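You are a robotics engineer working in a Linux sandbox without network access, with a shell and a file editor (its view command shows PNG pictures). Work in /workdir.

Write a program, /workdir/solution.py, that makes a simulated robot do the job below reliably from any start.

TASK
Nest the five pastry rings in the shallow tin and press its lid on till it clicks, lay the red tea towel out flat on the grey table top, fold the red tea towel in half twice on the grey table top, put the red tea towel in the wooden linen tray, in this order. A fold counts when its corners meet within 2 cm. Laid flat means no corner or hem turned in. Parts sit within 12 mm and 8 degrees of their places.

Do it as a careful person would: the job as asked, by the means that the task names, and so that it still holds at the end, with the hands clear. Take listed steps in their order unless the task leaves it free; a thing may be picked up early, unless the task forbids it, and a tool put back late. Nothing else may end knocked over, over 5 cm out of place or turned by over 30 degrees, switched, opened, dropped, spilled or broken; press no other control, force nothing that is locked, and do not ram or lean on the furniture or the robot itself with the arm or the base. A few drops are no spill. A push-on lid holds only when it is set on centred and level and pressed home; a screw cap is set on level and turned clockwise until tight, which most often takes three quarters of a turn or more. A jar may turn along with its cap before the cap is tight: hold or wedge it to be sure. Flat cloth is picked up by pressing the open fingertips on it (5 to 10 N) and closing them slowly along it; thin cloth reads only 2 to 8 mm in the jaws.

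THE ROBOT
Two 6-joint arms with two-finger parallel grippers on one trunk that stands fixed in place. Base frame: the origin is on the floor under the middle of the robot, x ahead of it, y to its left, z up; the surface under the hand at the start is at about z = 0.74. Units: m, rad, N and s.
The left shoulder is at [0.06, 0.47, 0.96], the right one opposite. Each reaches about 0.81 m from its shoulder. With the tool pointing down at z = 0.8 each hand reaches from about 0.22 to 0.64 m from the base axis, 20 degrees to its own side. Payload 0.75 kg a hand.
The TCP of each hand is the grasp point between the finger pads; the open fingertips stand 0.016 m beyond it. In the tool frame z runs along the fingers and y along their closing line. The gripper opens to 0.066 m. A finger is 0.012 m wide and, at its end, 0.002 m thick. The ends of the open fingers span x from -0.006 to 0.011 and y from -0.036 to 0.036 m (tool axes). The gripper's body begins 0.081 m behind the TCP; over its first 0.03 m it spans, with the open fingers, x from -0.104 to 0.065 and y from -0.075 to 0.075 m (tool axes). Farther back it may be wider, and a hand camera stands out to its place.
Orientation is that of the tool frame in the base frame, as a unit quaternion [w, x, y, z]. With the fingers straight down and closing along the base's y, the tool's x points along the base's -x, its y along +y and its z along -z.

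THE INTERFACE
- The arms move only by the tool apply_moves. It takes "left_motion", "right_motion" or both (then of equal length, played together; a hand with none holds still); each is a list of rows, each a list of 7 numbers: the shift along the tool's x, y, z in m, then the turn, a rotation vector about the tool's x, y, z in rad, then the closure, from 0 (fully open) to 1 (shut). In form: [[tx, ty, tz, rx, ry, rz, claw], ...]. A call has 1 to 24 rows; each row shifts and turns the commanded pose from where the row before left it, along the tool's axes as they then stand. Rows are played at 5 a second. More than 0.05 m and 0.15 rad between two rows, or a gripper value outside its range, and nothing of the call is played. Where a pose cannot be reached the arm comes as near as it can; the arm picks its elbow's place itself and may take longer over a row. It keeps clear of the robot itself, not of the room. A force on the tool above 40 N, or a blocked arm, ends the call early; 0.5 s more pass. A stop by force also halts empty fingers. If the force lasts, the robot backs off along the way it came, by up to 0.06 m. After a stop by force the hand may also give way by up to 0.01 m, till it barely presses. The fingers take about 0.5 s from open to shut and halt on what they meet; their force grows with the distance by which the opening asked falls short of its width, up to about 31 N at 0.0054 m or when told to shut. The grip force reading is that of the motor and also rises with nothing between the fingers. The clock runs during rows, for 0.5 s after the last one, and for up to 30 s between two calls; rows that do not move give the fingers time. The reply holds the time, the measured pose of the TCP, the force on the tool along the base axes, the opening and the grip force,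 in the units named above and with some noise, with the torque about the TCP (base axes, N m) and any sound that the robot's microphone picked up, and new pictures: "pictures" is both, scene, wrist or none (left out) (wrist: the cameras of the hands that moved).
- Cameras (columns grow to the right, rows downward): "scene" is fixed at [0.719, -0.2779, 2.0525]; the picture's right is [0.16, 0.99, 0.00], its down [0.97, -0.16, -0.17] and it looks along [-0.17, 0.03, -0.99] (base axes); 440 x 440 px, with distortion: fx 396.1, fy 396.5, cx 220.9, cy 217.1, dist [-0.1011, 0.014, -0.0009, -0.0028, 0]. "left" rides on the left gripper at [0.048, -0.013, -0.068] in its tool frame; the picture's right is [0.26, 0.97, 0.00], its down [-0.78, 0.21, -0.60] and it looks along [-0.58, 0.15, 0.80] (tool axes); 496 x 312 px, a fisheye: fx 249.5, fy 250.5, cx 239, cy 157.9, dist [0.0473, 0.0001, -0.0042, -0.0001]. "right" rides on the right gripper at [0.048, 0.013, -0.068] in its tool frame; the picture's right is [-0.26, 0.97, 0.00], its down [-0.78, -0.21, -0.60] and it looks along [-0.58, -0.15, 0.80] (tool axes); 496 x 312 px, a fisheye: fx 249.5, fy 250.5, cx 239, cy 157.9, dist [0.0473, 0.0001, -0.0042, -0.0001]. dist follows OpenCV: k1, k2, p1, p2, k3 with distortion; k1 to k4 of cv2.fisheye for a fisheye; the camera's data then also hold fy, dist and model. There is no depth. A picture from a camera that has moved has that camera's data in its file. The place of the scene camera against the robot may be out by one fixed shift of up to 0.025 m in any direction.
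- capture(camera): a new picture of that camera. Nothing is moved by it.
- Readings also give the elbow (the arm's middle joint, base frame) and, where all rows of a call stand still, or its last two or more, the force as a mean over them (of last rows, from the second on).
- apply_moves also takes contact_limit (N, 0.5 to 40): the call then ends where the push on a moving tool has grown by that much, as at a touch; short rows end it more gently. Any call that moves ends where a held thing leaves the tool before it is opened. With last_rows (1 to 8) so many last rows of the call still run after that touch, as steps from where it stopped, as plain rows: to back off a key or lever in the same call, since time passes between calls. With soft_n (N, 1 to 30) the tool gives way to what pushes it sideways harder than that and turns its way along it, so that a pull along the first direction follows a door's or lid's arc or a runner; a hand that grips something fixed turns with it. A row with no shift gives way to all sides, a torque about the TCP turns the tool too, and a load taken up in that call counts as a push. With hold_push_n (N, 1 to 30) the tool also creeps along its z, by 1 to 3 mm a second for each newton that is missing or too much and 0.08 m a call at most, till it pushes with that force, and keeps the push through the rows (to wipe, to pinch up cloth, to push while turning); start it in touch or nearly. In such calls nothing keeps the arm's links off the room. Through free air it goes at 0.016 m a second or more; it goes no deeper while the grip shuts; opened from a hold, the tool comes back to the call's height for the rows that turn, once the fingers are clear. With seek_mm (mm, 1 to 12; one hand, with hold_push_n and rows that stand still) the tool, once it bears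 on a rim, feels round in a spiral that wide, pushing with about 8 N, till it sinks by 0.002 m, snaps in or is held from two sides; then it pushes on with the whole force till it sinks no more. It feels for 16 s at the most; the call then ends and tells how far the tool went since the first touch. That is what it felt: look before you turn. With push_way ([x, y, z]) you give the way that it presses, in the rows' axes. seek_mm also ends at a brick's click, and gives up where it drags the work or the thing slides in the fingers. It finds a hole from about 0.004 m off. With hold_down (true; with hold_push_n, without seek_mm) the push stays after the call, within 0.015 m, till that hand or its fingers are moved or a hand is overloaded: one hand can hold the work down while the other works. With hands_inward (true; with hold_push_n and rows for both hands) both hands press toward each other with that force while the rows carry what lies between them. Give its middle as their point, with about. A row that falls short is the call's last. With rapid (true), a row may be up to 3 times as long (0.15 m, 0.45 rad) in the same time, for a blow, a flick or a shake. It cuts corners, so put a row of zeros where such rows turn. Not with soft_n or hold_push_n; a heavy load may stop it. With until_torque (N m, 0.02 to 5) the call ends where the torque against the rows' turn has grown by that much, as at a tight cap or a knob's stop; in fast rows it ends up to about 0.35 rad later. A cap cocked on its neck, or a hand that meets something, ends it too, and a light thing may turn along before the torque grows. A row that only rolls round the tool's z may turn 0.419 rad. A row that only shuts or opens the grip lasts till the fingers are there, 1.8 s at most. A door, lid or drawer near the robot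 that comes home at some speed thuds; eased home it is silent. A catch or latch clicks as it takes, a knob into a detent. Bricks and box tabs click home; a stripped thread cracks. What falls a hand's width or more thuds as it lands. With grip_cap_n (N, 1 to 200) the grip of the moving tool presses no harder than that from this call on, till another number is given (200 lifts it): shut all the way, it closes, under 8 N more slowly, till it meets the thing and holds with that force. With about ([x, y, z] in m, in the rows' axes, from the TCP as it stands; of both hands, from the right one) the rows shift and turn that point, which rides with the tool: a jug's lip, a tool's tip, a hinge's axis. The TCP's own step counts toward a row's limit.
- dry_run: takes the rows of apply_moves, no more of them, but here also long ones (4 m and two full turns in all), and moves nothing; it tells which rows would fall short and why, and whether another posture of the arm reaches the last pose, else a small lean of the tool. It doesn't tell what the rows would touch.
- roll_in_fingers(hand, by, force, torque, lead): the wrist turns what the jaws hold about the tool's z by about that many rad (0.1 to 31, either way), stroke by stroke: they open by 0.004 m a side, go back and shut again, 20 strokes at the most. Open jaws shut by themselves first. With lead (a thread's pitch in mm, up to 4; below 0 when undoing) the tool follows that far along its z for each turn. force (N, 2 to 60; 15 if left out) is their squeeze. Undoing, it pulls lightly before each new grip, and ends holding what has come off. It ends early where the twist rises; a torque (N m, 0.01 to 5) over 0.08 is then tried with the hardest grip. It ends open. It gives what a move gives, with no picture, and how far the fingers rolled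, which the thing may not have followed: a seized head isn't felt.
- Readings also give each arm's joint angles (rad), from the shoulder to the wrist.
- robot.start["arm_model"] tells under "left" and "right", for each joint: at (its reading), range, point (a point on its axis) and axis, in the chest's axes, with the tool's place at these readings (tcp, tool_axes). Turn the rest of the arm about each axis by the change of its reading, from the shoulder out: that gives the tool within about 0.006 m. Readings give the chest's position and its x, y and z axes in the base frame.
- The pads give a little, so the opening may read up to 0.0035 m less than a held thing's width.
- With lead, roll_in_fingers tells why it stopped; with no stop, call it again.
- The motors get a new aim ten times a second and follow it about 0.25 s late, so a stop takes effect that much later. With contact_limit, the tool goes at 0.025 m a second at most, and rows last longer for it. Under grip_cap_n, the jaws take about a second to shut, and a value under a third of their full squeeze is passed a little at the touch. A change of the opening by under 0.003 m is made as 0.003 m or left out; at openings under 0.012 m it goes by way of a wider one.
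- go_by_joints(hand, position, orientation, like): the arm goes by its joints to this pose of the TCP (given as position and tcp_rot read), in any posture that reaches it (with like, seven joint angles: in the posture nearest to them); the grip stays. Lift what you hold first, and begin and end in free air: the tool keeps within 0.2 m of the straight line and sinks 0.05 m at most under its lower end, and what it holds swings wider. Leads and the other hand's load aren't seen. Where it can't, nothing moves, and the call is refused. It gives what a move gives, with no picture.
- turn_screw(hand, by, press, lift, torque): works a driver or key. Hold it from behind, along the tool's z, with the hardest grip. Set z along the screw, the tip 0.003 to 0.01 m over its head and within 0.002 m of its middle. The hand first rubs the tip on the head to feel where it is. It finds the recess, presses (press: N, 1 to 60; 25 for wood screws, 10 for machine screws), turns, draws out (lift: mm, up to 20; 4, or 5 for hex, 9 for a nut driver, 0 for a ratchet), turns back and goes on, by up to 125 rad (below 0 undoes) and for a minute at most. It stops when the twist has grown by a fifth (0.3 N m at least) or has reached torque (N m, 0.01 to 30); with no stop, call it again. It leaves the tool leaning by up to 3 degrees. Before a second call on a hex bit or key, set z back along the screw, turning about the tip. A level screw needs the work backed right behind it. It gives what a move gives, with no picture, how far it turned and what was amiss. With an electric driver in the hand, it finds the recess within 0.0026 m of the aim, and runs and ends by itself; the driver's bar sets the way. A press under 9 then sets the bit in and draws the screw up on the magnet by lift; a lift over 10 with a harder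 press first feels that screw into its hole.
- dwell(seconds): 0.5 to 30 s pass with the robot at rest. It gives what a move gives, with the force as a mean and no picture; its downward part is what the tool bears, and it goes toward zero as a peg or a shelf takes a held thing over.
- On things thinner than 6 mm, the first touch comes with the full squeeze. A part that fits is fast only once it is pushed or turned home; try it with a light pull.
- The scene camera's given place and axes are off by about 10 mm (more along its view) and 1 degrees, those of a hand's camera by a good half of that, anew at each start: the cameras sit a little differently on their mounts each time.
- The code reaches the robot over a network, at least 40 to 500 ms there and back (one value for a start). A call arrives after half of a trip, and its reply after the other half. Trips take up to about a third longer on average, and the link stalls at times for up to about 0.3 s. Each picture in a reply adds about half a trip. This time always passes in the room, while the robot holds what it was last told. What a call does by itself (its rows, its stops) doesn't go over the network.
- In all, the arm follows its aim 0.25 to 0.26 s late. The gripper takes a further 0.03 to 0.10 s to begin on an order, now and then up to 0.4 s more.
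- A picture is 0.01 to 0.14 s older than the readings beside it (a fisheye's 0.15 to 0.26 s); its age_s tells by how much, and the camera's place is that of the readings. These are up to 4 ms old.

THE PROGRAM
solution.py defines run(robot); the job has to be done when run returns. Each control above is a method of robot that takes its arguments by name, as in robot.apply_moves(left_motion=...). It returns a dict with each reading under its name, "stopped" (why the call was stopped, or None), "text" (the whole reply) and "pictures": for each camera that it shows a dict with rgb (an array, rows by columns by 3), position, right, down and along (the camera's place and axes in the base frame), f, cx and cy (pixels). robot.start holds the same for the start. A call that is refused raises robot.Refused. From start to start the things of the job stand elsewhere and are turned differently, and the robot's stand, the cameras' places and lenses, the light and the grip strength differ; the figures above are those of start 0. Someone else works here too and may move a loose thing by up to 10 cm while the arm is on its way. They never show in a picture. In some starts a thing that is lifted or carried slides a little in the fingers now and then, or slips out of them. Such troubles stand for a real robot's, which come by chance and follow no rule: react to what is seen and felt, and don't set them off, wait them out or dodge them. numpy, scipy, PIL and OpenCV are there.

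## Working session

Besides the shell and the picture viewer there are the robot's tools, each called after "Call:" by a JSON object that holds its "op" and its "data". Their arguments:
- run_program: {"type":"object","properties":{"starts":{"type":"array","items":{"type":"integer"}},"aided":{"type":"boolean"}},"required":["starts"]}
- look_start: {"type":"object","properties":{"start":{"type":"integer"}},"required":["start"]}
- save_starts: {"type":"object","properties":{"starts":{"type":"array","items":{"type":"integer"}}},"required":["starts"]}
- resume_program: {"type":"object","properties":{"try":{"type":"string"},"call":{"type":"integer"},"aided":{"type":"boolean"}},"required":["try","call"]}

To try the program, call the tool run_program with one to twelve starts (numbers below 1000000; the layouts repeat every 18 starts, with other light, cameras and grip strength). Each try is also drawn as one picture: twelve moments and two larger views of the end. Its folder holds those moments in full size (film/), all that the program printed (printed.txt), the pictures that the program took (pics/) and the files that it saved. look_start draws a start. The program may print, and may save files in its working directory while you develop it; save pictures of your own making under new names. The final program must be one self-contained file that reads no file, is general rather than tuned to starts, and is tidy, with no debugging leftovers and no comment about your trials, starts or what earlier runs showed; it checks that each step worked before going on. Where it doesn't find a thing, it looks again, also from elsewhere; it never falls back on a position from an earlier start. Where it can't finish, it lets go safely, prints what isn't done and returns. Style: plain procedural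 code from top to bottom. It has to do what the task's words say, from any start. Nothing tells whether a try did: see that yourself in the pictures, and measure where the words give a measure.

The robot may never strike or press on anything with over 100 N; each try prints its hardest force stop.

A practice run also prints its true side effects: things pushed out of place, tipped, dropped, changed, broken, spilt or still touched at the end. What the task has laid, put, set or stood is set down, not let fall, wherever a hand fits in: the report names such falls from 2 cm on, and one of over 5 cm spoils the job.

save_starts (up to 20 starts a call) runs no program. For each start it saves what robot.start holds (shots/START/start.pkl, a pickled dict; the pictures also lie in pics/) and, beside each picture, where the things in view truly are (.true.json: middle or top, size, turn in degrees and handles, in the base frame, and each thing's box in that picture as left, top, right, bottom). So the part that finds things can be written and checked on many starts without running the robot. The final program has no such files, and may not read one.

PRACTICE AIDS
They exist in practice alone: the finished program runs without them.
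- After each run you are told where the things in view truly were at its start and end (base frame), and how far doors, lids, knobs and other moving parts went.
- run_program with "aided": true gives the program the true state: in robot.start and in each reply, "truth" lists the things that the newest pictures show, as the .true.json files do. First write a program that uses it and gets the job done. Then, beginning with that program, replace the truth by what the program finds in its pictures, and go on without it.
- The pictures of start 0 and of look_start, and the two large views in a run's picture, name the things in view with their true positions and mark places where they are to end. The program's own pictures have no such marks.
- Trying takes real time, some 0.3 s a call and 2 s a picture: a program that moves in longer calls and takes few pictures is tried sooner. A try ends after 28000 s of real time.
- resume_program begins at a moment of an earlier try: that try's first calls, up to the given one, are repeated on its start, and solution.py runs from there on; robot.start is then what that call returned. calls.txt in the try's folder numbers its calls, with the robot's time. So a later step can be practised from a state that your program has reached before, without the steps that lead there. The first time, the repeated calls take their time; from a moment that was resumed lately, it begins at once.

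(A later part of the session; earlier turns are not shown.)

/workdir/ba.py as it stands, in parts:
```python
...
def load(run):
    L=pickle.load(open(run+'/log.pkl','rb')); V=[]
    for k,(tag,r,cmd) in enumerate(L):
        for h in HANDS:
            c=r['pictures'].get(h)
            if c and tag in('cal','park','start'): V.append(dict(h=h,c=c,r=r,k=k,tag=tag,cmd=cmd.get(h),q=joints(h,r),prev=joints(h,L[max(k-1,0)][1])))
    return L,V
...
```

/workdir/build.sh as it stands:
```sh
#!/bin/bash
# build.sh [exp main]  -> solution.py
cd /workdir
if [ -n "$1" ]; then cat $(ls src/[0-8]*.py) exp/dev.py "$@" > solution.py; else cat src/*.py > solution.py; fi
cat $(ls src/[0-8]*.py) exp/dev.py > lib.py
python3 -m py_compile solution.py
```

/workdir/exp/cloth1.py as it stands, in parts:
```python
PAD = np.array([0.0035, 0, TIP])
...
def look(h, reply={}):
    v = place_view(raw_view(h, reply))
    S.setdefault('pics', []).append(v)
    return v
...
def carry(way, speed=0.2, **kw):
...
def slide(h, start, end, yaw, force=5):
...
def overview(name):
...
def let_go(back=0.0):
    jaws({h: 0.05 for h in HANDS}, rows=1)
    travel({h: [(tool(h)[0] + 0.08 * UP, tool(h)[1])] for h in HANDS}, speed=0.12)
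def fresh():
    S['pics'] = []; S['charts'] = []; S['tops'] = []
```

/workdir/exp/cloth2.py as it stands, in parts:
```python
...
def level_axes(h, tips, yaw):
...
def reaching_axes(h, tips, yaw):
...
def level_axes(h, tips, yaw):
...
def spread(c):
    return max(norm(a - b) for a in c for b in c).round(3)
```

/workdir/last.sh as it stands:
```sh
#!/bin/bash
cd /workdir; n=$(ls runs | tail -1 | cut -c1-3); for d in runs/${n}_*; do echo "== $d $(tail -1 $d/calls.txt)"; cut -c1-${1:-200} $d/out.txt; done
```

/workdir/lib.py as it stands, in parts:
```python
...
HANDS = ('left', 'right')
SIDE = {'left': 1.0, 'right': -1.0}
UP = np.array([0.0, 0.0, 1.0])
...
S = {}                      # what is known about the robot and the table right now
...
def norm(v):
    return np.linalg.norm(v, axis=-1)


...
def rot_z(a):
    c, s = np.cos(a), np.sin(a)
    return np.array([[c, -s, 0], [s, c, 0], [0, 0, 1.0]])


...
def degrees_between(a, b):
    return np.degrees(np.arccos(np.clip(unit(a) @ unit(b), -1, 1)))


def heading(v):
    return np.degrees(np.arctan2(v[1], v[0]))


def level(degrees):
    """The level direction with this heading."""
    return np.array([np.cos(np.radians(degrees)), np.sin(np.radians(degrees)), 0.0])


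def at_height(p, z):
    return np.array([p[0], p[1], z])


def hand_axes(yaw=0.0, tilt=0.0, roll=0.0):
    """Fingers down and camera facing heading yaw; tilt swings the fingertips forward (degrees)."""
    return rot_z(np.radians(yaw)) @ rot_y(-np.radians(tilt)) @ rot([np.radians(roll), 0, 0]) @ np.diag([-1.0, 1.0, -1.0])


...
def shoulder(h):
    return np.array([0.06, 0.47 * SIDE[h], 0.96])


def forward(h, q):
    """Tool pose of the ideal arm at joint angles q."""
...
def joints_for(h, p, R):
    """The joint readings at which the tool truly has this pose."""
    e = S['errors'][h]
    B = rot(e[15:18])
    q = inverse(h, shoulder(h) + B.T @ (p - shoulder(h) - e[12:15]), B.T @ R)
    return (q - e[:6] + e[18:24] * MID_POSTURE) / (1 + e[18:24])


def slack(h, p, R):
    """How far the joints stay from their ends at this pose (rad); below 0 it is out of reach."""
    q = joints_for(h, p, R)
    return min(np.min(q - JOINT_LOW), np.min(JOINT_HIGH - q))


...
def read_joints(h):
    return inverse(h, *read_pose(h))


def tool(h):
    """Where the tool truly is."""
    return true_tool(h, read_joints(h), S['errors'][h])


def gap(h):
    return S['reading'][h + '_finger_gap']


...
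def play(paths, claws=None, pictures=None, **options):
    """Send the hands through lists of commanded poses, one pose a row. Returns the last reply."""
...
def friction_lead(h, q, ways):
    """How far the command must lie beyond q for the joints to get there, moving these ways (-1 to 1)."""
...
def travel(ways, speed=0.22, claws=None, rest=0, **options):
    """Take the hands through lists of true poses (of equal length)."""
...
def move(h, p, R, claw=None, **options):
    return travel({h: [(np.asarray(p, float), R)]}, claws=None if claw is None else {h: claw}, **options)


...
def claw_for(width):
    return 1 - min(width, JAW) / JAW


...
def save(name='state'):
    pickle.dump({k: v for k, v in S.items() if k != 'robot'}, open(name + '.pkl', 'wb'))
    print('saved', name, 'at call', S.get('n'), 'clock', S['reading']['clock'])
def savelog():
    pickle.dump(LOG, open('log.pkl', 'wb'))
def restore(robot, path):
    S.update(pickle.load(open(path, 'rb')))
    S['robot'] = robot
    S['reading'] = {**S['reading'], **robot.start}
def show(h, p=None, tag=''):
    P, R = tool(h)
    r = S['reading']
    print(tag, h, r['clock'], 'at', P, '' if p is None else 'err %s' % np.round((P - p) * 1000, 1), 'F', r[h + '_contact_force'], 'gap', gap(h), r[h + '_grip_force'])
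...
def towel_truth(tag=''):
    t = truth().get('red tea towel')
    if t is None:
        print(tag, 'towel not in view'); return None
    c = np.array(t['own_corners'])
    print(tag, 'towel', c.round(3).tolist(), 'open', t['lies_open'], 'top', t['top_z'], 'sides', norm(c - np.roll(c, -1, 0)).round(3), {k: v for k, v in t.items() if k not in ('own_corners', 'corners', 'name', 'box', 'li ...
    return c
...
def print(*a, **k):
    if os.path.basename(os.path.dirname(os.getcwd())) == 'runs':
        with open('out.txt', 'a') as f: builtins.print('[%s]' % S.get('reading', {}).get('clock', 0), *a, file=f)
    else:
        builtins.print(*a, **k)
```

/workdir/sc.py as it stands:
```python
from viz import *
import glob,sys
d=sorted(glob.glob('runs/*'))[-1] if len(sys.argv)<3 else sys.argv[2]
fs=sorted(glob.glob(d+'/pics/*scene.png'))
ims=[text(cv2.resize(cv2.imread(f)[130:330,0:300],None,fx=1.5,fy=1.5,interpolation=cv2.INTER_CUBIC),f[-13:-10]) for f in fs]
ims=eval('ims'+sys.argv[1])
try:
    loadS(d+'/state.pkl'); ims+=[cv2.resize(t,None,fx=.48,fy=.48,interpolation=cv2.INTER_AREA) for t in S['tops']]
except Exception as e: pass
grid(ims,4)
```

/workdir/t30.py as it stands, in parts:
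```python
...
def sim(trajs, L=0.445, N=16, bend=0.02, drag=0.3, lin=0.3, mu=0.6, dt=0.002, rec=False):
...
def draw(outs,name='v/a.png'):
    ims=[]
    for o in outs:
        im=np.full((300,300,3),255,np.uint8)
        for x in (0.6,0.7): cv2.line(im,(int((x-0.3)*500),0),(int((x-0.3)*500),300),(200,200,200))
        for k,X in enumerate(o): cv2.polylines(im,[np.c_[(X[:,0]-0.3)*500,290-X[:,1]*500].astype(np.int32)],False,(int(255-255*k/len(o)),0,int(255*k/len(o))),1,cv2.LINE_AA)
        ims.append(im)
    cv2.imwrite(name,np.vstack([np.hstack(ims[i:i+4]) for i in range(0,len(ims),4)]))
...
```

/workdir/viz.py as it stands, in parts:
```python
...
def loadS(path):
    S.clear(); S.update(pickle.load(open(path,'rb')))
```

View /workdir/v/a.png

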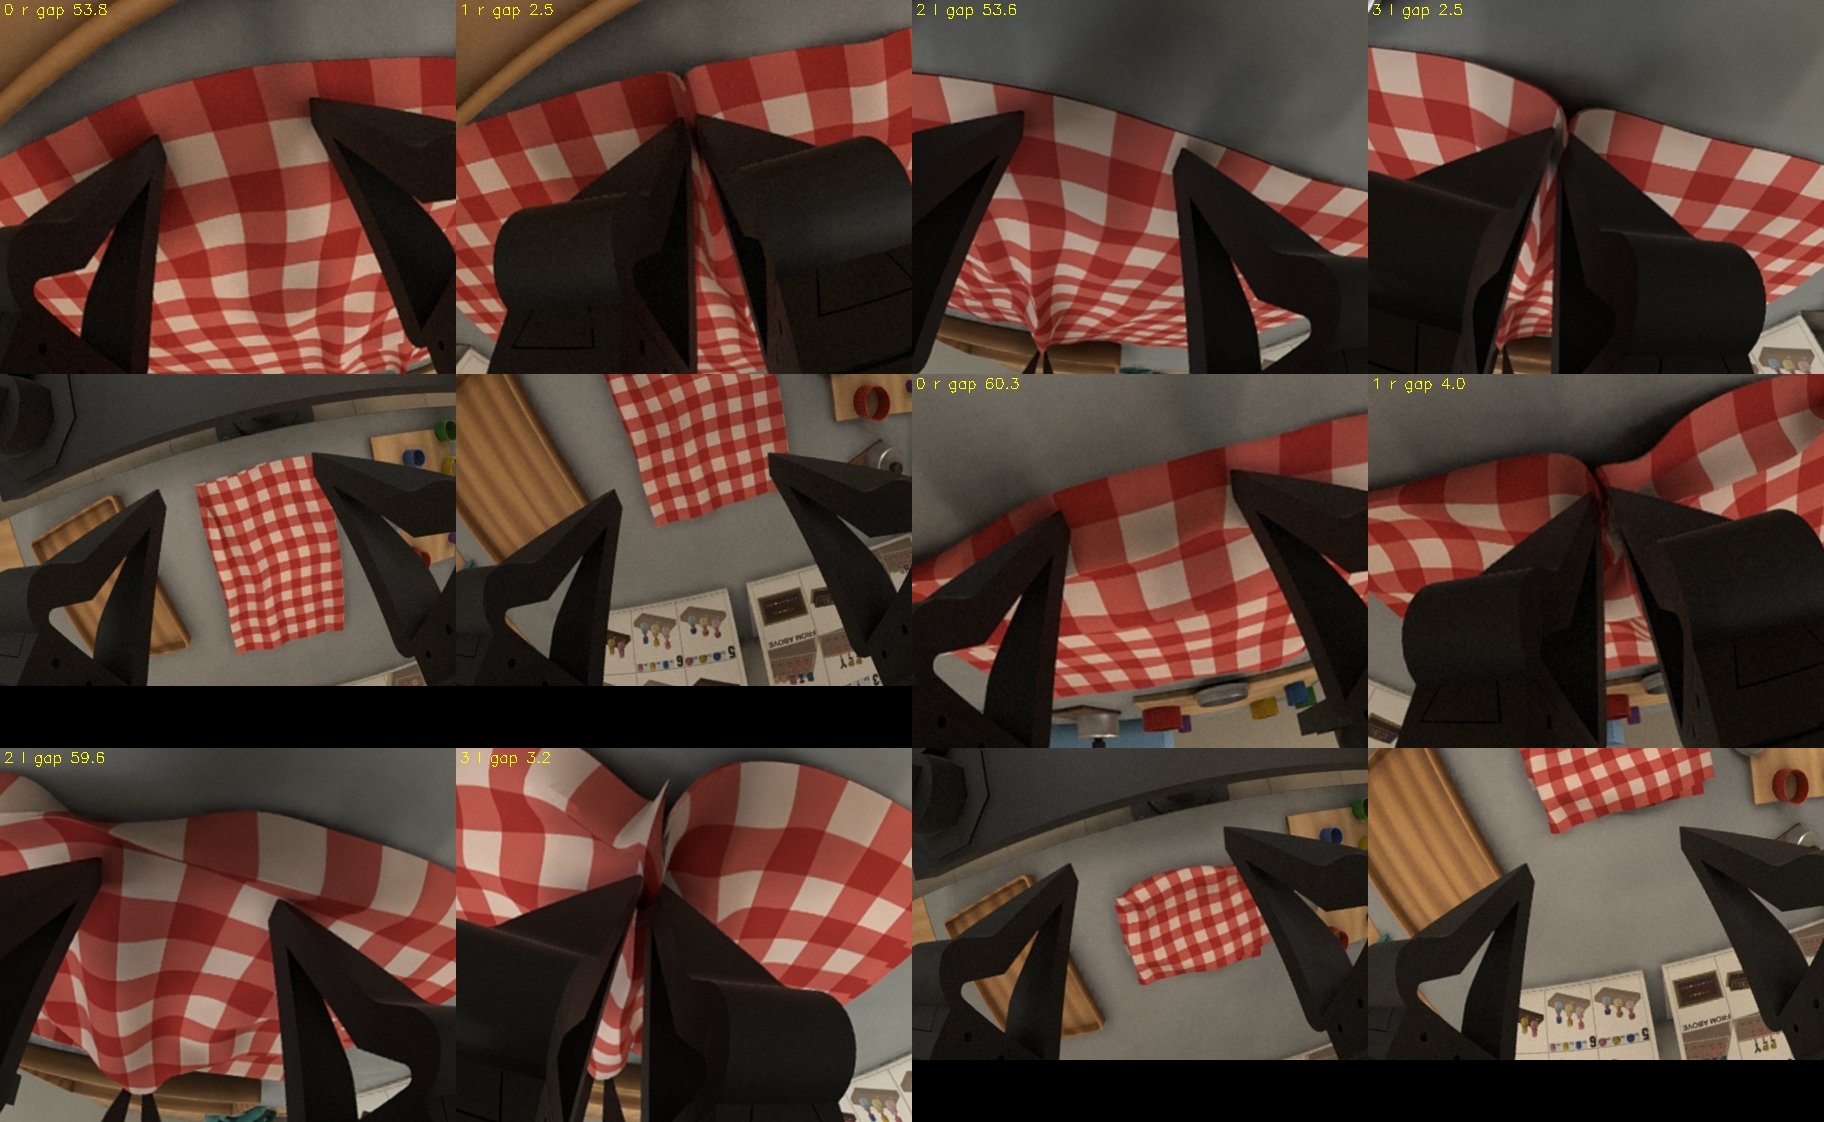

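```bash
cd /workdir && cat > exp/cloth3.py <<'E'
def settle_all(poses, within=0.001, tries=3, **options):
    for _ in range(tries):
        reply = travel({h: [pose] for h, pose in poses.items()}, **{'speed': 0.1, **options})
        for h in poses:
            q, way = S['last aim'][h]
            miss = np.clip(q - read_joints(h), -0.012, 0.012) * (np.abs(way) > 0.9)
            S['lead'][h] += np.array([np.where(way < 0, 0.7, 0.3), np.where(way > 0, 0.7, 0.3)]) * miss
            S['lead'][h] = np.clip(S['lead'][h], -0.025, 0.025)
        if all(norm(tool(h)[0] - poses[h][0]) < within for h in poses): break
    return reply
def press_all(poses, force):
    aims = {h: p + 0.002 * UP for h, (p, R) in poses.items()}
    for _ in range(8):
        travel({h: [(aims[h], poses[h][1])] for h in aims}, speed=0.07)
        for h in list(aims):
            missing = force + 3.5 - S['reading'][h + '_contact_force'][2]
            give = 0.0002 + 0.003 * norm((aims[h] - shoulder(h))[:2]) ** 2
            if missing < 1.5 or h in S['adrift']: del aims[h]
            else: aims[h] = aims[h] - UP * min(missing * give, 0.008)
        if not aims: break
def work_all(hands, claws, shifts=None, **kw):
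    n = len(claws)
    return play({h: [(S['command'][h][0] + 0.001 * ((n - 1 - k) % 2) * UP + (shifts[h] * (k + 1) / n if shifts else 0), S['command'][h][1]) for k in range(n)] for h in hands}, {h: claws for h in hands}, **kw)
def pinch_all(grips, width=0.054, force=8):
    poses = {h: (p - R @ PAD, R) for h, (p, R) in grips.items()}
    travel({h: [(p + 0.08 * UP, R)] for h, (p, R) in poses.items()}, claws={h: claw_for(width) for h in poses})
    settle_all({h: (p + 0.02 * UP, R) for h, (p, R) in poses.items()}, within=0.0015, tries=2)
    press_all(poses, force)
    for h in poses: show(h, poses[h][0], 'press'); look(h)
    work_all(list(poses), [claw_for(w) for w in np.linspace(width, 0.012, 9)[1:]] + [1, 1, 1])
    for h in poses: show(h, poses[h][0], 'shut')
    for _ in range(3):
        weak = [h for h in poses if S['reading'][h + '_grip_force'] < 14 or gap(h) > 0.008]
        if not weak: break
        work_all(weak, [claw_for(max(0.0035, max(gap(h) for h in weak) + 0.0005))] * 2)
        work_all(weak, [1, 1])
    r = travel({h: [(at_height(p, tool(h)[0][2] + 0.02), R)] for h, (p, R) in poses.items()}, speed=0.08, pictures='wrist')
    for h in poses: show(h, poses[h][0], 'lifted'); look(h, r)
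def unpinch_all(shift, width=0.066, force=4):
    press_all({h: (at_height(tool(h)[0], S['table'] - (tool(h)[1] @ PAD)[2]), tool(h)[1]) for h in HANDS}, force)
    work_all(HANDS, [claw_for(w) for w in np.linspace(0.004, width, 9)[1:]] + [claw_for(width)], {h: shift for h in HANDS})
    travel({h: [(tool(h)[0] + 0.05 * UP, tool(h)[1])] for h in HANDS}, speed=0.12)
def grip_between(a, b, inset, h):
    yaw = heading(b - a) - 90 * SIDE[h]
    p = at_height((a + b) / 2 + inset * level(yaw), S['table'] + 0.001)
    return p, level_axes(h, p, yaw)
def held_half():
    return norm(np.subtract(*[tool(h)[0] + tool(h)[1] @ PAD for h in HANDS])[:2]) / 2
E
cat > exp/e18.py <<'E'
def run(robot):
    restore(robot, '/workdir/runs/021_start7/flat.pkl'); fresh()
    z = S['table'] = 0.742; y = -0.12
    move('right', [0.35, -0.28, 0.95], hand_axes(60))
    c = towel_truth('flat')
    slide('left', at_height(c[0], z) + [0.018, -0.014, 0], c[0] + [-0.012, -0.012, 0], 0)
    c = towel_truth('flat')
    pinch_all({'right': grip_between(c[1], c[2], 0.014, 'right'), 'left': grip_between(c[0], c[3], 0.014, 'left')})
    c = towel_truth('pinched'); save('mid')
    half = held_half(); print(half)
    carry([((0.46, y, z + 0.15), half, 0), ((0.44, y, z + 0.3), half, 0)], rest=4)
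    c = towel_truth('hang'); save('mid_hang')
    carry([((0.435, -0.04, z + 0.33), half, 90), ((0.435, 0.03, z + 0.28), half, 90)], rest=4)
    c = towel_truth('turned')
    carry([((0.435, -0.05, z + 0.225), half, 90), ((0.44, -0.12, z + 0.14), half, 90), ((0.44, -0.215, z + 0.02), half, 90)], rest=1, speed=0.15)
    c = towel_truth('laid')
    let_go()
    c = towel_truth('fold 1')
    overview('top')
    c = towel_truth('fold 1'); save('half')
    S['lean'] = 16
    move('right', [0.4, -0.26, 0.95], hand_axes(70))
    a, b = (c[0] + c[3]) / 2, (c[1] + c[2]) / 2
    if a[0] > b[0]: a, b = b, a
    across = level(heading(b - a) - 90)
    pinch_all({'left': grip_between(a, b, 0.02, 'left'), 'right': grip_between(a + 0.245 * across, b + 0.245 * across, 0.02, 'right')})
    c = towel_truth('pinched'); save('mid2')
    half = held_half(); print(half); y = -0.11
    carry([((0.46, y, z + 0.12), half, 0), ((0.54, y, z + 0.21), half, 0)], rest=4)
    c = towel_truth('hang'); save('mid_hang2')
    carry([((0.44, y, z + 0.14), half, 0), ((0.31, y, z + 0.015), half, 0)], rest=1, speed=0.15)
    c = towel_truth('laid')
    let_go()
    c = towel_truth('fold 2'); print(spread(c))
    overview('top')
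    save(); savelog()
E
./build.sh exp/cloth1.py exp/cloth2.py exp/cloth3.py exp/e18.py; grep -n "169.9\|170\.\|16[0-9]\." runs/021_start7/calls.txt
```

```text
84:84 162.6 s apply_moves
85:85 167.1 s apply_moves
86:86 169.9 s apply_moves
87:87 170.7 s capture
```

Call:
{"op": "resume_program", "data": {"try": "021_start7", "call": 87, "aided": true}}

```text
start 7: the program ran to its end; ended at 300 s after 65 calls; force stops 0; side effects: none; picture: runs/023_start7/film.png
truly, at the start (base frame, m): shallow tin middle [0.401, 0.094, 0.759], turned -3.0 degrees; purple pastry ring middle [0.465, 0.269, 0.767], turned 14.0 degrees; blue pastry ring middle [0.29, 0.167, 0.767], turned -96.0 degrees; green pastry ring middle [0.25, 0.262, 0.767], turned -18.0 degrees; yellow pastry ring middle [0.323, 0.269, 0.767], turned -131.0 degrees; red pastry ring middle [0.487, 0.156, 0.767], turned 73.0 degrees; deep tin lid middle [0.595, 0.187, 0.775], turned 37.0 degrees; red tea towel middle [0.437, -0.121, 0.757], its own corners [[0.315, -0.047, 0.77], [0.35, -0.241, 0.741], [0.578, -0.209, 0.755], [0.561, -0.054, 0.741]], 25% lying open; grey table top top [0.598, -0.123, 0.74], turned -90.0 degrees; linen tray top [0.422, -0.475, 0.746], turned -81.0 degrees; pastry board middle [0.378, 0.187, 0.746], turned -90.0 degrees; wooden coaster middle [0.614, 0.172, 0.744], turned -68.0 degrees; wooden linen tray middle [0.422, -0.475, 0.757], turned -81.0 degrees; blue washing tub middle [0.632, 0.391, 0.772], turned -90.0 degrees
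truly, at the end (base frame, m): shallow tin middle [0.401, 0.094, 0.759], turned -3.0 degrees; purple pastry ring middle [0.465, 0.269, 0.767], turned 14.0 degrees; blue pastry ring middle [0.29, 0.167, 0.767], turned -96.0 degrees; green pastry ring middle [0.25, 0.262, 0.767], turned -18.0 degrees; yellow pastry ring middle [0.323, 0.269, 0.767], turned -131.0 degrees; red pastry ring middle [0.487, 0.156, 0.767], turned 73.0 degrees; deep tin lid middle [0.595, 0.187, 0.775], turned 37.0 degrees; red tea towel middle [0.405, -0.031, 0.756], its own corners [[0.45, 0.026, 0.741], [0.437, 0.079, 0.741], [0.429, 0.091, 0.751], [0.417, 0.051, 0.741]], 23% lying open; grey table top top [0.598, -0.123, 0.74], turned -90.0 degrees; linen tray top [0.422, -0.475, 0.746], turned -81.0 degrees; pastry board middle [0.378, 0.187, 0.746], turned -90.0 degrees; wooden linen tray middle [0.422, -0.475, 0.757], turned -81.0 degrees; wooden coaster middle [0.614, 0.172, 0.744], turned -68.0 degrees
```

```bash
cd /workdir && ./last.sh 200 ; python3 sc.py '[1:]'
```

```text
== runs/023_start7 152 299.2 s apply_moves
[174.2] flat towel [[0.252, 0.057, 0.741], [0.221, -0.291, 0.741], [0.731, -0.308, 0.743], [0.735, 0.045, 0.741]] open 0.98 top 0.759 sides [0.349 0.51  0.353 0.483] {}
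[179.8] slide from left 179.8 at [0.2736 0.0442 0.7599] err [0.1 1.2 1.9] F [-3.5, 5.4, 10.4] gap 0.0 19.4
[182.0] slide to left 182.0 at [0.2463 0.0476 0.7597] err [ 2.8  2.6 -0.3] F [5.1, -7.8, 0.4] gap 0.0 19.6
[183.7] flat towel [[0.225, 0.056, 0.741], [0.222, -0.294, 0.741], [0.731, -0.308, 0.743], [0.735, 0.045, 0.741]] open 1.0 top 0.751 sides [0.35  0.509 0.353 0.51 ] {}
[183.7] level axes right [ 0.4769 -0.287   0.743 ] 88.42448187355764 0 0.4930536560917389
[183.7] level axes left [0.4797 0.0365 0.743 ] -91.23559974391745 10 0.06995383661081944
[197.6] press right 197.6 at [ 0.4798 -0.2818  0.7613] err [2.8 1.7 2.3] F [-8.7, -3.9, 11.5] gap 0.0542 0.5
[197.6] press left 197.6 at [0.4827 0.0332 0.7626] err [ 3.  -2.7  3.3] F [2.2, -2.2, 11.7] gap 0.0538 0.0
[202.7] shut right 202.7 at [ 0.4822 -0.2791  0.7613] err [5.2 4.4 2.3] F [0.1, -0.4, 8.4] gap 0.0049 3.8
[202.7] shut left 202.7 at [0.4841 0.034  0.7628] err [ 4.4 -1.9  3.5] F [4.7, -4.9, 10.9] gap 0.0047 8.2
[207.9] lifted right 207.9 at [ 0.4754 -0.2834  0.7825] err [-1.5  0.1 23.5] F [6.4, 3.8, -5.9] gap 0.0025 25.2
[207.9] lifted left 207.9 at [0.4759 0.0376 0.7777] err [-3.8  1.8 18.3] F [4.2, -4.3, -4.6] gap 0.0025 24.5
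[207.9] pinched towel [[0.263, 0.075, 0.741], [0.239, -0.279, 0.741], [0.701, -0.308, 0.743], [0.709, 0.044, 0.741]] open 0.91 top 0.78 sides [0.355 0.463 0.352 0.447] {}
[207.9] saved mid at call 91 clock 207.9
[207.9] 0.16273368323449744
[207.9] least slack [np.float64(0.15), np.float64(0.48)]
[212.8] carried [array([-0.   , -0.   , -0.003]), array([-0.002, -0.   ,  0.   ])] [0.0025, 0.0025]
[212.8] hang towel [[0.451, 0.062, 0.801], [0.431, -0.291, 0.798], [0.442, -0.301, 0.802], [0.454, 0.048, 0.796]] open 0.06 top 1.055 sides [0.354 0.015 0.349 0.015] {}
[212.8] saved mid_hang at call 92 clock 212.8
[212.8] least slack [np.float64(0.11), np.float64(-0.05)]
[218.6] a move fell short: out of reach
[218.6] carried [array([ 0.002, -0.053,  0.05 ]), array([-0.003, -0.104,  0.036])] [0.0023, 0.0025]
[218.6] turned towel [[0.245, -0.006, 0.84], [0.592, -0.065, 0.822], [0.618, -0.042, 0.844], [0.27, -0.011, 0.827]] open 0.08 top 1.087 sides [0.352 0.041 0.35  0.029] {}
[218.6] least slack [np.float64(0.07), np.float64(0.1)]
[224.1] carried [array([-0.001, -0.006,  0.006]), array([-0.001,  0.001, -0.009])] [0.0025, 0.0025]
[224.1] laid towel [[0.241, -0.048, 0.741], [0.595, -0.051, 0.741], [0.609, -0.039, 0.743], [0.272, -0.013, 0.741]] open 0.44 top 0.778 sides [0.354 0.019 0.338 0.047] {}
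[229.3] fold 1 towel [[0.241, -0.049, 0.741], [0.595, -0.051, 0.741], [0.61, -0.039, 0.743], [0.272, -0.013, 0.741]] open 0.5 top 0.765 sides [0.354 0.019 0.339 0.048] {}
[237.5] a move fell short: out of reach
[239.3] a move fell short: out of reach
[239.3] fold 1 towel [[0.241, -0.049, 0.741], [0.595, -0.051, 0.741], [0.61, -0.039, 0.743], [0.272, -0.013, 0.741]] open 0.5 top 0.765 sides [0.354 0.019 0.339 0.048] {}
[239.3] saved half at call 101 clock 239.3
[245.9] level axes left [ 0.4287 -0.058   0.743 ] -92.31706238587132 26 0.06777684047410437
[245.9] level axes right [ 0.4204 -0.2628  0.743 ] 87.68293761412868 16 0.35019335514765126
[259.0] press left 259.0 at [ 0.433  -0.0599  0.764 ] err [ 4.2 -5.8  5. ] F [-7.9, 10.8, 13.0] gap 0.0542 0.1
[259.0] press right 259.0 at [ 0.4231 -0.2623  0.7634] err [2.7 1.6 4. ] F [-5.8, -0.5, 3.5] gap 0.054 0.0
[263.4] shut left 263.4 at [ 0.4321 -0.0628  0.7638] err [ 3.3 -8.6  4.9] F [2.4, -3.3, 11.6] gap 0.0086 4.5
[263.4] shut right 263.4 at [ 0.4245 -0.2617  0.7636] err [4.2 2.2 4.3] F [-1.7, 1.2, 2.9] gap 0.0011 0.1
[271.9] lifted left 271.9 at [ 0.4293 -0.0511  0.7828] err [ 0.5  3.1 23.8] F [8.3, -10.8, -4.6] gap 0.0034 25.2
[271.9] lifted right 271.9 at [ 0.4225 -0.2621  0.7903] err [ 2.1  1.7 31. ] F [7.0, 2.7, -5.0] gap 0.0 19.9
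[271.9] pinched towel [[0.27, -0.046, 0.741], [0.572, -0.018, 0.741], [0.575, 0.005, 0.744], [0.294, -0.013, 0.741]] open 0.5 top 0.782 sides [0.303 0.023 0.282 0.041] {}
[271.9] saved mid2 at call 115 clock 271.9
[271.9] 0.1031520960864644
[271.9] least slack [np.float64(0.12), np.float64(0.56)]
[276.8] carried [array([ 0.   ,  0.003, -0.003]), array([-0.002, -0.001, -0.001])] [0.0034, 0.0]
[276.8] hang towel [[0.564, 0.001, 0.783], [0.532, 0.033, 0.787], [0.534, 0.054, 0.797], [0.531, 0.03, 0.806]] open 0.16 top 0.96 sides [0.045 0.023 0.026 0.05 ] {}
[276.8] saved mid_hang2 at call 116 clock 276.8
[276.8] least slack [np.float64(0.1), np.float64(0.23)]
[281.4] carried [array([ 0.002, -0.   ,  0.004]), array([ 0.003, -0.001,  0.001])] [0.0034, 0.0]
[281.4] laid towel [[0.449, 0.025, 0.744], [0.436, 0.077, 0.741], [0.429, 0.091, 0.751], [0.416, 0.049, 0.741]] open 0.21 top 0.794 sides [0.054 0.019 0.045 0.041] {}
[286.8] fold 2 towel [[0.45, 0.026, 0.741], [0.437, 0.079, 0.741], [0.429, 0.091, 0.751], [0.417, 0.051, 0.741]] open 0.23 top 0.792 sides [0.055 0.018 0.043 0.041] {}
[286.8] 0.069
[299.2] saved state at call 123 clock 299.2
```

View /workdir/v/a.png

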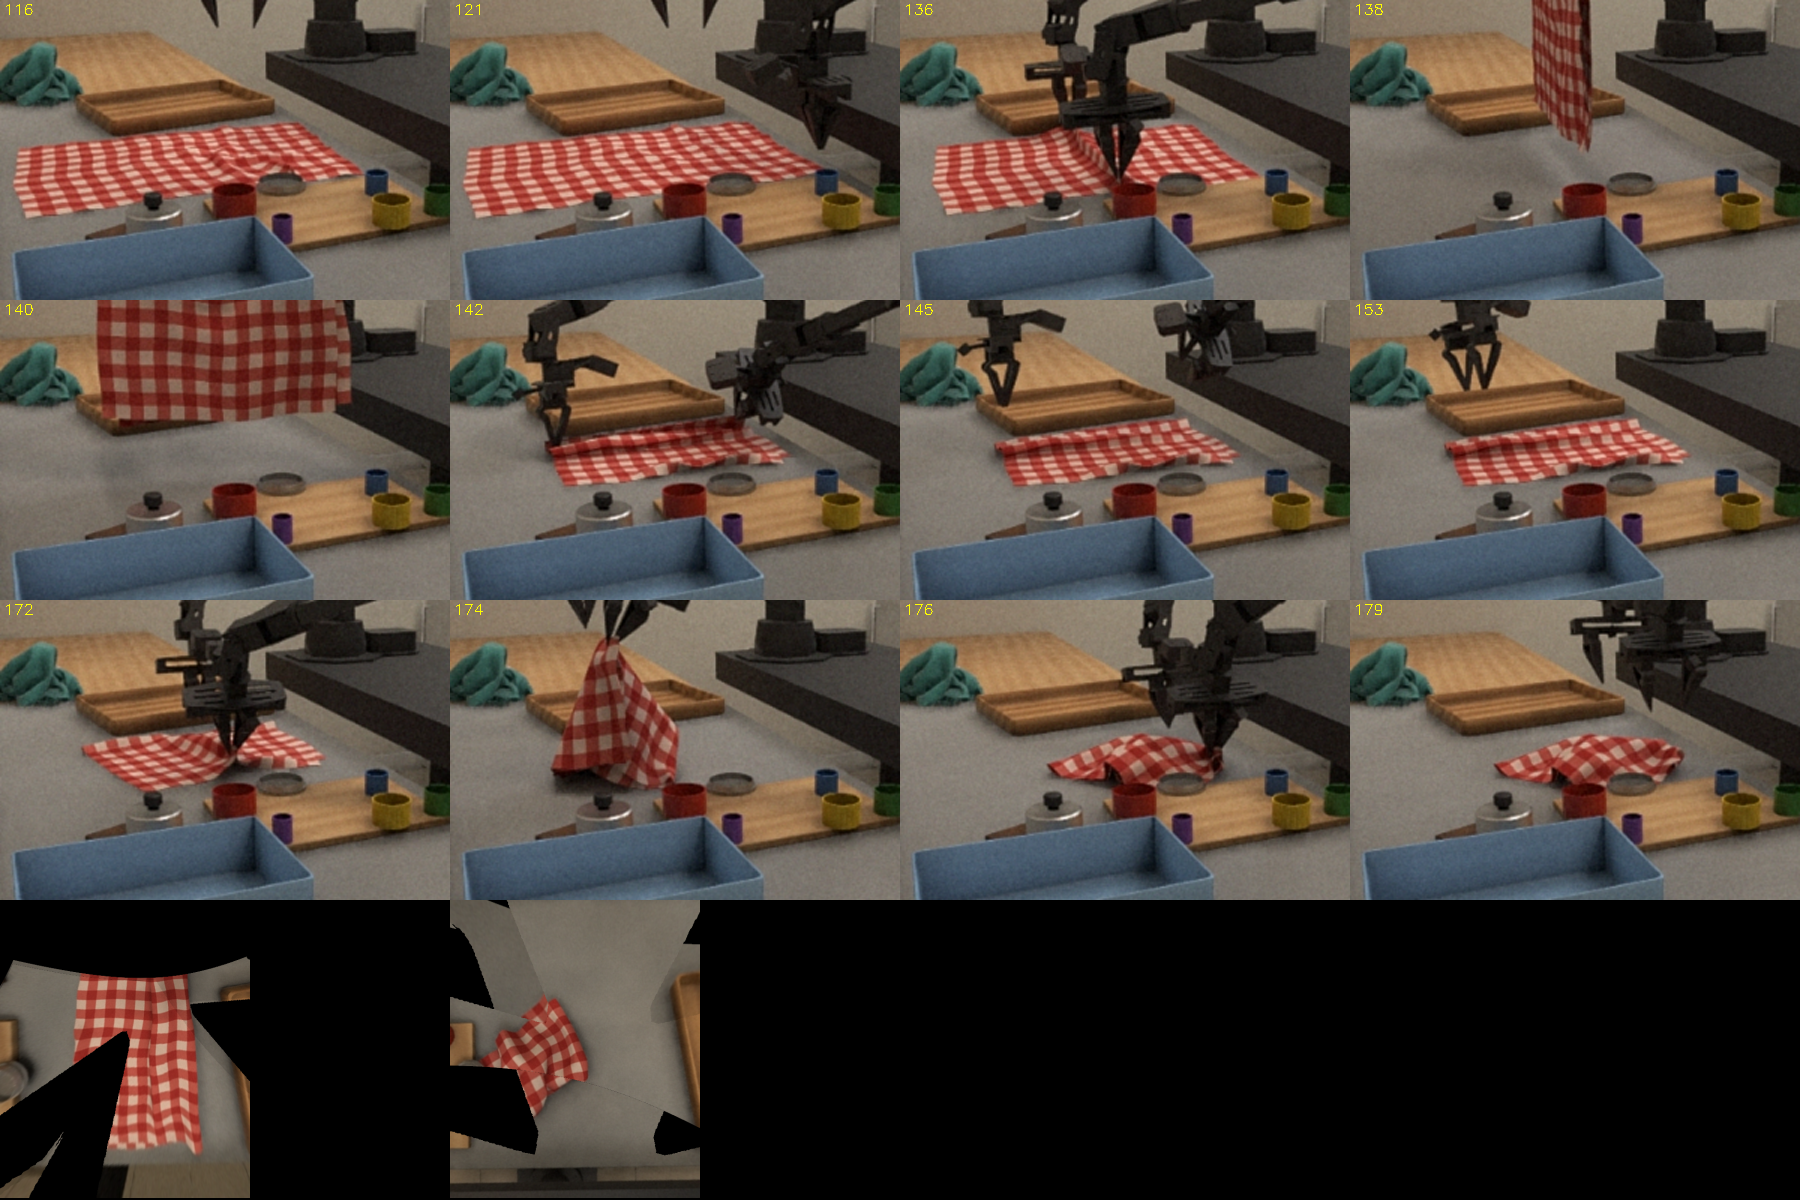

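```bash
cd /workdir && cat >> exp/dev.py <<'E'
def rejoin(robot, folder):
    restore(robot, '/workdir/runs/%s/state.pkl' % folder)
    log = pickle.load(open('/workdir/runs/%s/log.pkl' % folder, 'rb'))
    entry = [l for l in log if l['control'] != 'capture' and l['r'].get('clock', 0) <= robot.start['clock'] + 0.01][-1]
    S['command'], S['claw'], S['adrift'] = dict(entry['cmd']), dict(entry['claw']), set()
    S['reading'] = {**S['reading'], **entry['r'], **robot.start}
    print('rejoined at', entry['r']['clock'], robot.start['clock'])
E
cat >> exp/cloth3.py <<'E'
def holding(h, tips, ahead):
    return reaching_axes(h, tips, ahead + S['facing'][h])
def two_hand_poses(marks):
    poses = {h: [] for h in HANDS}
    for *middle, half, ahead in marks:
        for h in HANDS:
            p = np.array(middle) + half * level(ahead + 90 * SIDE[h])
            R = reaching_axes(h, p, ahead + S['facing'][h])
            poses[h].append((p - R @ PAD, R))
    print('least slack', [round(min(slack(h, *p) for p in poses[h]), 2) for h in HANDS])
    return poses
def carry(way, speed=0.2, **kw):
    tips = {h: tool(h)[0] + tool(h)[1] @ PAD for h in HANDS}
    across = tips['left'] - tips['right']
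    marks = np.array([[*(tips['left'] + tips['right']) / 2, norm(across) / 2, heading(rot_z(-np.pi / 2) @ across)]] + [[*m, half, ahead] for m, half, ahead in way])
    dense = np.concatenate([np.linspace(a, b, int(max(norm(b[:3] - a[:3]) / 0.04, abs(b[4] - a[4]) / 15)) + 2)[1:] for a, b in zip(marks, marks[1:])])
    poses = two_hand_poses(dense)
    r = travel(poses, speed=speed, **kw)
    print('carried', [(tool(h)[0] - poses[h][-1][0]).round(3) for h in HANDS], [gap(h) for h in HANDS])
    return r
def sweep(marks, half, ahead=0, **kw):
    paths = {}
    for h, poses in two_hand_poses([[*m, half, ahead] for m in marks]).items():
        q = [read_joints(h)] + [joints_for(h, *pose) for pose in poses]
        paths[h] = [forward(h, b + friction_lead(h, b, (b - a) / 0.01)) for a, b in zip(q, q[1:])]
    r = play(paths, rapid=True, **kw)
def grip_between(a, b, inset, h):
    along = heading(b - a)
    p = at_height((a + b) / 2 + inset * level(along - 90 * SIDE[h]), S['table'] + 0.001)
    return p, level_axes(h, p, along + S['facing'][h])
E
cat > t34.py <<'E'
from viz import *
exec(open('exp/cloth1.py').read()+open('exp/cloth2.py').read()+open('exp/cloth3.py').read())
loadS('runs/023_start7/state.pkl'); S['lean']=0
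z=.742
for yaw in (180,0):
  for y,u in ((0.06,.26),(0.03,.26),(0,.26),(-0.05,.22),(-.12,.14),(-.215,.02),(-.23,.02)):
    o=[]
    for h,x,ya in (('left',0.275,0),('right',0.597,yaw)):
        p=np.array([x,y,z+u]);R=reaching_axes(h,p,ya); o+=[round(slack(h,p-R@PAD,R),2),joints_for(h,p-R@PAD,R).round(2),round(degrees_between(R[:,2],-UP))]
    print(yaw,y,u,*o)
from t30 import sim,draw
pad=lambda r:r+r[-1:]*(10-len(r))
C=[[(0.7,.265),(0.655,.262),(0.61,.225),(.57,.175),(.53,.125),(.49,.075),(.455,.035),(.435,.02)],
[(0.7,.265),(0.63,.255),(0.57,.19),(.52,.125),(.475,.065),(.445,.03),(.435,.02)],
[(0.7,.265),(0.68,.26),(0.65,.245),(0.62,.22),(.58,.18),(.53,.125),(.49,.075),(.455,.035),(.435,.02)],
[(0.7,.265),(0.66,.25),(0.62,.21),(.58,.17),(.53,.12),(.49,.075),(.455,.035),(.435,.02)]]
T=np.array([pad(c) for c in C]); outs=[]
for L in (0.235,0.26):
    o=sim(T,L=L,N=10,drag=0.12,lin=1.0,bend=0.02); outs+=[o[:,i] for i in range(4)]; print(o[-1,:,-1,0],o[-1,:,:,0].max(1))
draw(outs)
E
python3 t34.py; grep -n " 18[0-9]\." runs/023_start7/calls.txt
```

```text
180 0.06 0.26 0.62 [ 1.11  0.39  1.2  -0.02  1.53  1.04] 0 -0.05 [ 0.77  1.05  0.2   0.    1.93 -2.35] 0
180 0.03 0.26 0.55 [ 1.13  0.5   1.02 -0.02  1.6   1.07] 0 -0.05 [ 0.74  1.04  0.2   0.    1.94 -2.38] 0
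180 0 0.26 0.46 [ 1.16  0.63  0.79 -0.02  1.69  1.1 ] 0 0.03 [0.43 1.16 0.62 1.84 1.2  2.86] 99
180 -0.05 0.22 0.26 [ 1.2   0.86  0.51 -0.02  1.71  1.13] 2 0.11 [ 0.42  1.05  0.44  0.88  1.32 -2.79] 54
180 -0.12 0.14 0.17 [ 1.24  1.03  0.47 -0.02  1.41  1.18] 12 0.1 [ 0.43  1.09  0.4   0.42  1.5  -2.69] 26
180 -0.215 0.02 0.07 [ 1.28  1.12  0.88 -0.01  0.34  1.3 ] 44 0.1 [ 0.41  1.09  0.72  0.08  1.34 -2.73] 4
180 -0.23 0.02 0.03 [ 1.29  1.16  0.83 -0.01  0.28  1.31] 48 0.1 [ 0.41  1.09  0.72  0.    1.37 -2.71] 0
0 0.06 0.26 0.62 [ 1.11  0.39  1.2  -0.02  1.53  1.04] 0 0.22 [0.76 0.97 0.47 0.01 0.77 1.06] 56
0 0.03 0.26 0.55 [ 1.13  0.5   1.02 -0.02  1.6   1.07] 0 0.25 [0.73 0.92 0.5  0.01 0.89 0.97] 50
0 0 0.26 0.46 [ 1.16  0.63  0.79 -0.02  1.69  1.1 ] 0 0.23 [0.7  0.91 0.48 0.01 1.04 0.89] 44
0 -0.05 0.22 0.26 [ 1.2   0.86  0.51 -0.02  1.71  1.13] 2 0.23 [0.64 0.93 0.48 0.01 1.22 0.75] 32
0 -0.12 0.14 0.17 [ 1.24  1.03  0.47 -0.02  1.41  1.18] 12 0.18 [0.56 1.02 0.5  0.   1.4  0.6 ] 16
0 -0.215 0.02 0.07 [ 1.28  1.12  0.88 -0.01  0.34  1.3 ] 44 0.12 [0.43 1.08 0.75 0.   1.29 0.45] 4
0 -0.23 0.02 0.03 [ 1.29  1.16  0.83 -0.01  0.28  1.31] 48 0.11 [0.4  1.09 0.73 0.   1.33 0.43] 2
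[0.6385 0.6405 0.6419 0.666 ] [0.6385 0.6405 0.6419 0.666 ]
[0.6822 0.6555 0.6916 0.6916] [0.6822 0.6555 0.6916 0.6916]
92:92 182.0 s apply_moves
93:93 183.7 s apply_moves
94:94 184.0 s capture
95:95 188.3 s apply_moves
```

View /workdir/v/a.png

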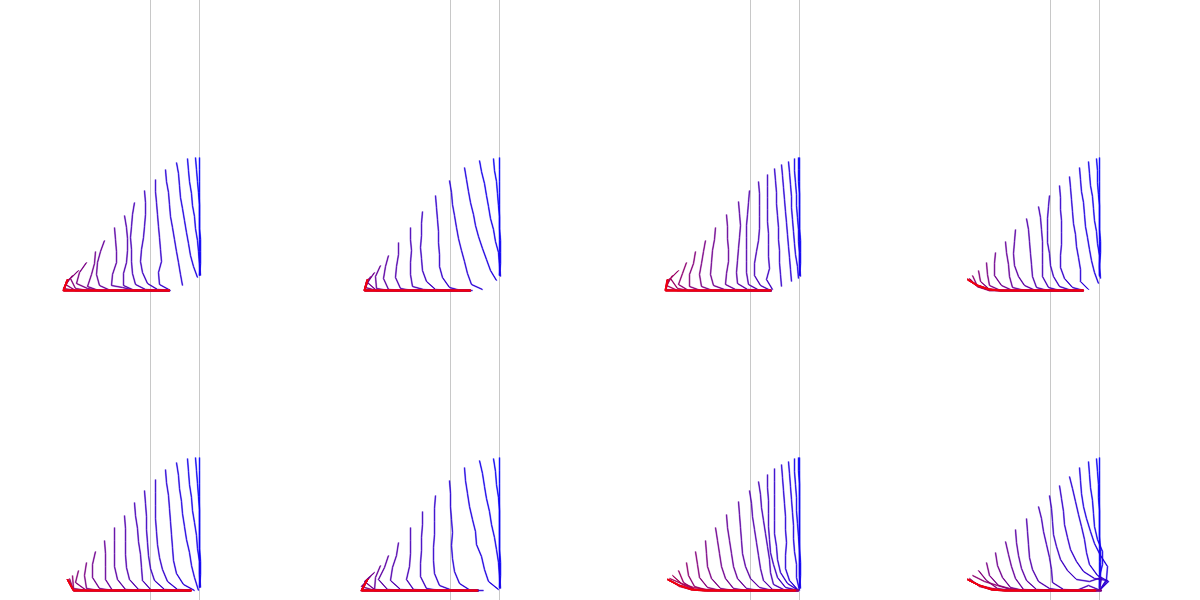

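```bash
cd /workdir && cat > exp/e19.py <<'E'
def run(robot):
    rejoin(robot, '023_start7'); fresh()
    z = S['table'] = 0.742; y = -0.12; S['lean'] = 0
    S['facing'] = {'left': -90, 'right': -90}
    move('right', [0.4, -0.28, 0.95], hand_axes(-60))
    move('left', [0.4, 0.05, 0.9], hand_axes(-60))
    c = towel_truth('flat')
    pinch_all({'right': grip_between(c[1], c[2], 0.014, 'right'), 'left': grip_between(c[0], c[3], 0.014, 'left')})
    c = towel_truth('pinched'); save('mid')
    half = held_half() + 0.001; print(half)
    carry([((0.46, y, z + 0.15), half, 0), ((0.44, y, z + 0.3), half, 0)], rest=4)
    c = towel_truth('hang'); save('mid_hang')
    x = 0.42
    carry([((x, -0.16, z + 0.32), half, 90), ((x, -0.275, z + 0.28), half, 90), ((x, -0.28, z + 0.26), half, 90)], rest=6)
    c = towel_truth('turned')
    sweep([(x, -0.28 + d, z + u) for d, u in ((0.02, .256), (0.05, .24), (0.08, .215), (.12, .178), (.16, .135), (.2, .09), (.235, .055), (.26, .03), (.275, .018), (.28, .015))], half, 90)
    c = towel_truth('laid')
    let_go()
    c = towel_truth('fold 1')
    move('left', [0.4, 0.1, 0.95], hand_axes(-60))
    move('right', [0.42, -0.2, 1.0], hand_axes(-60))
    look('right'); look('left')
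    c = towel_truth('fold 1'); save('half')
    a, b = (c[0] + c[3]) / 2, (c[1] + c[2]) / 2
    if a[0] > b[0]: a, b = b, a
    across = level(heading(b - a) + 90)
    pinch_all({'right': grip_between(a, b, 0.018, 'right'), 'left': grip_between(a + 0.25 * across, b + 0.25 * across, 0.022, 'left')})
    c = towel_truth('pinched'); save('mid2')
    half = held_half(); print(half); y = -0.11
    carry([((0.46, y, z + 0.12), half, 0), ((0.56, y, z + 0.2), half, 0)], rest=6)
    c = towel_truth('hang'); save('mid_hang2')
    sweep([(0.56 - d, y, z + u) for d, u in ((0.02, .196), (0.05, .18), (0.08, .16), (.12, .13), (.16, .095), (.2, .06), (.23, .03), (.245, .018), (.25, .015))], half, 0)
    c = towel_truth('laid')
    let_go()
    c = towel_truth('fold 2'); print(spread(c))
    move('left', [0.4, 0.15, 0.95], hand_axes(-60))
    move('right', [0.42, -0.1, 0.95], hand_axes(-60, -20))
    look('right')
    save(); savelog()
E
./build.sh exp/cloth1.py exp/cloth2.py exp/cloth3.py exp/e19.py
```

```text
(no output)
```

Call:
{"op": "resume_program", "data": {"try": "023_start7", "call": 94, "aided": true}}

```text
start 7: the program ran to its end; ended at 291 s after 58 calls; force stops 0; side effects: none; picture: runs/024_start7/film.png
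truly, at the start (base frame, m): shallow tin middle [0.401, 0.094, 0.759], turned -3.0 degrees; purple pastry ring middle [0.465, 0.269, 0.767], turned 14.0 degrees; blue pastry ring middle [0.29, 0.167, 0.767], turned -96.0 degrees; green pastry ring middle [0.25, 0.262, 0.767], turned -18.0 degrees; yellow pastry ring middle [0.323, 0.269, 0.767], turned -131.0 degrees; red pastry ring middle [0.487, 0.156, 0.767], turned 73.0 degrees; deep tin lid middle [0.595, 0.187, 0.775], turned 37.0 degrees; red tea towel middle [0.437, -0.121, 0.757], its own corners [[0.315, -0.047, 0.77], [0.35, -0.241, 0.741], [0.578, -0.209, 0.755], [0.561, -0.054, 0.741]], 25% lying open; grey table top top [0.598, -0.123, 0.74], turned -90.0 degrees; linen tray top [0.422, -0.475, 0.746], turned -81.0 degrees; pastry board middle [0.378, 0.187, 0.746], turned -90.0 degrees; wooden coaster middle [0.614, 0.172, 0.744], turned -68.0 degrees; wooden linen tray middle [0.422, -0.475, 0.757], turned -81.0 degrees; blue washing tub middle [0.632, 0.391, 0.772], turned -90.0 degrees
truly, at the end (base frame, m): shallow tin middle [0.401, 0.094, 0.759], turned -3.0 degrees; purple pastry ring middle [0.465, 0.269, 0.767], turned 14.0 degrees; blue pastry ring middle [0.29, 0.167, 0.767], turned -96.0 degrees; green pastry ring middle [0.25, 0.262, 0.767], turned -18.0 degrees; yellow pastry ring middle [0.323, 0.269, 0.767], turned -131.0 degrees; red pastry ring middle [0.487, 0.156, 0.767], turned 73.0 degrees; deep tin lid middle [0.595, 0.187, 0.775], turned 37.0 degrees; red tea towel middle [0.378, -0.11, 0.748], its own corners [[0.447, -0.222, 0.741], [0.468, -0.23, 0.744], [0.485, -0.222, 0.741], [0.44, -0.236, 0.742]], 28% lying open; grey table top top [0.598, -0.123, 0.74],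 turned -90.0 degrees; linen tray top [0.422, -0.475, 0.746], turned -81.0 degrees; pastry board middle [0.378, 0.187, 0.746], turned -90.0 degrees; wooden coaster middle [0.614, 0.172, 0.744], turned -68.0 degrees; blue washing tub middle [0.632, 0.391, 0.772], turned -90.0 degrees; wooden linen tray middle [0.422, -0.475, 0.757], turned -81.0 degrees
```

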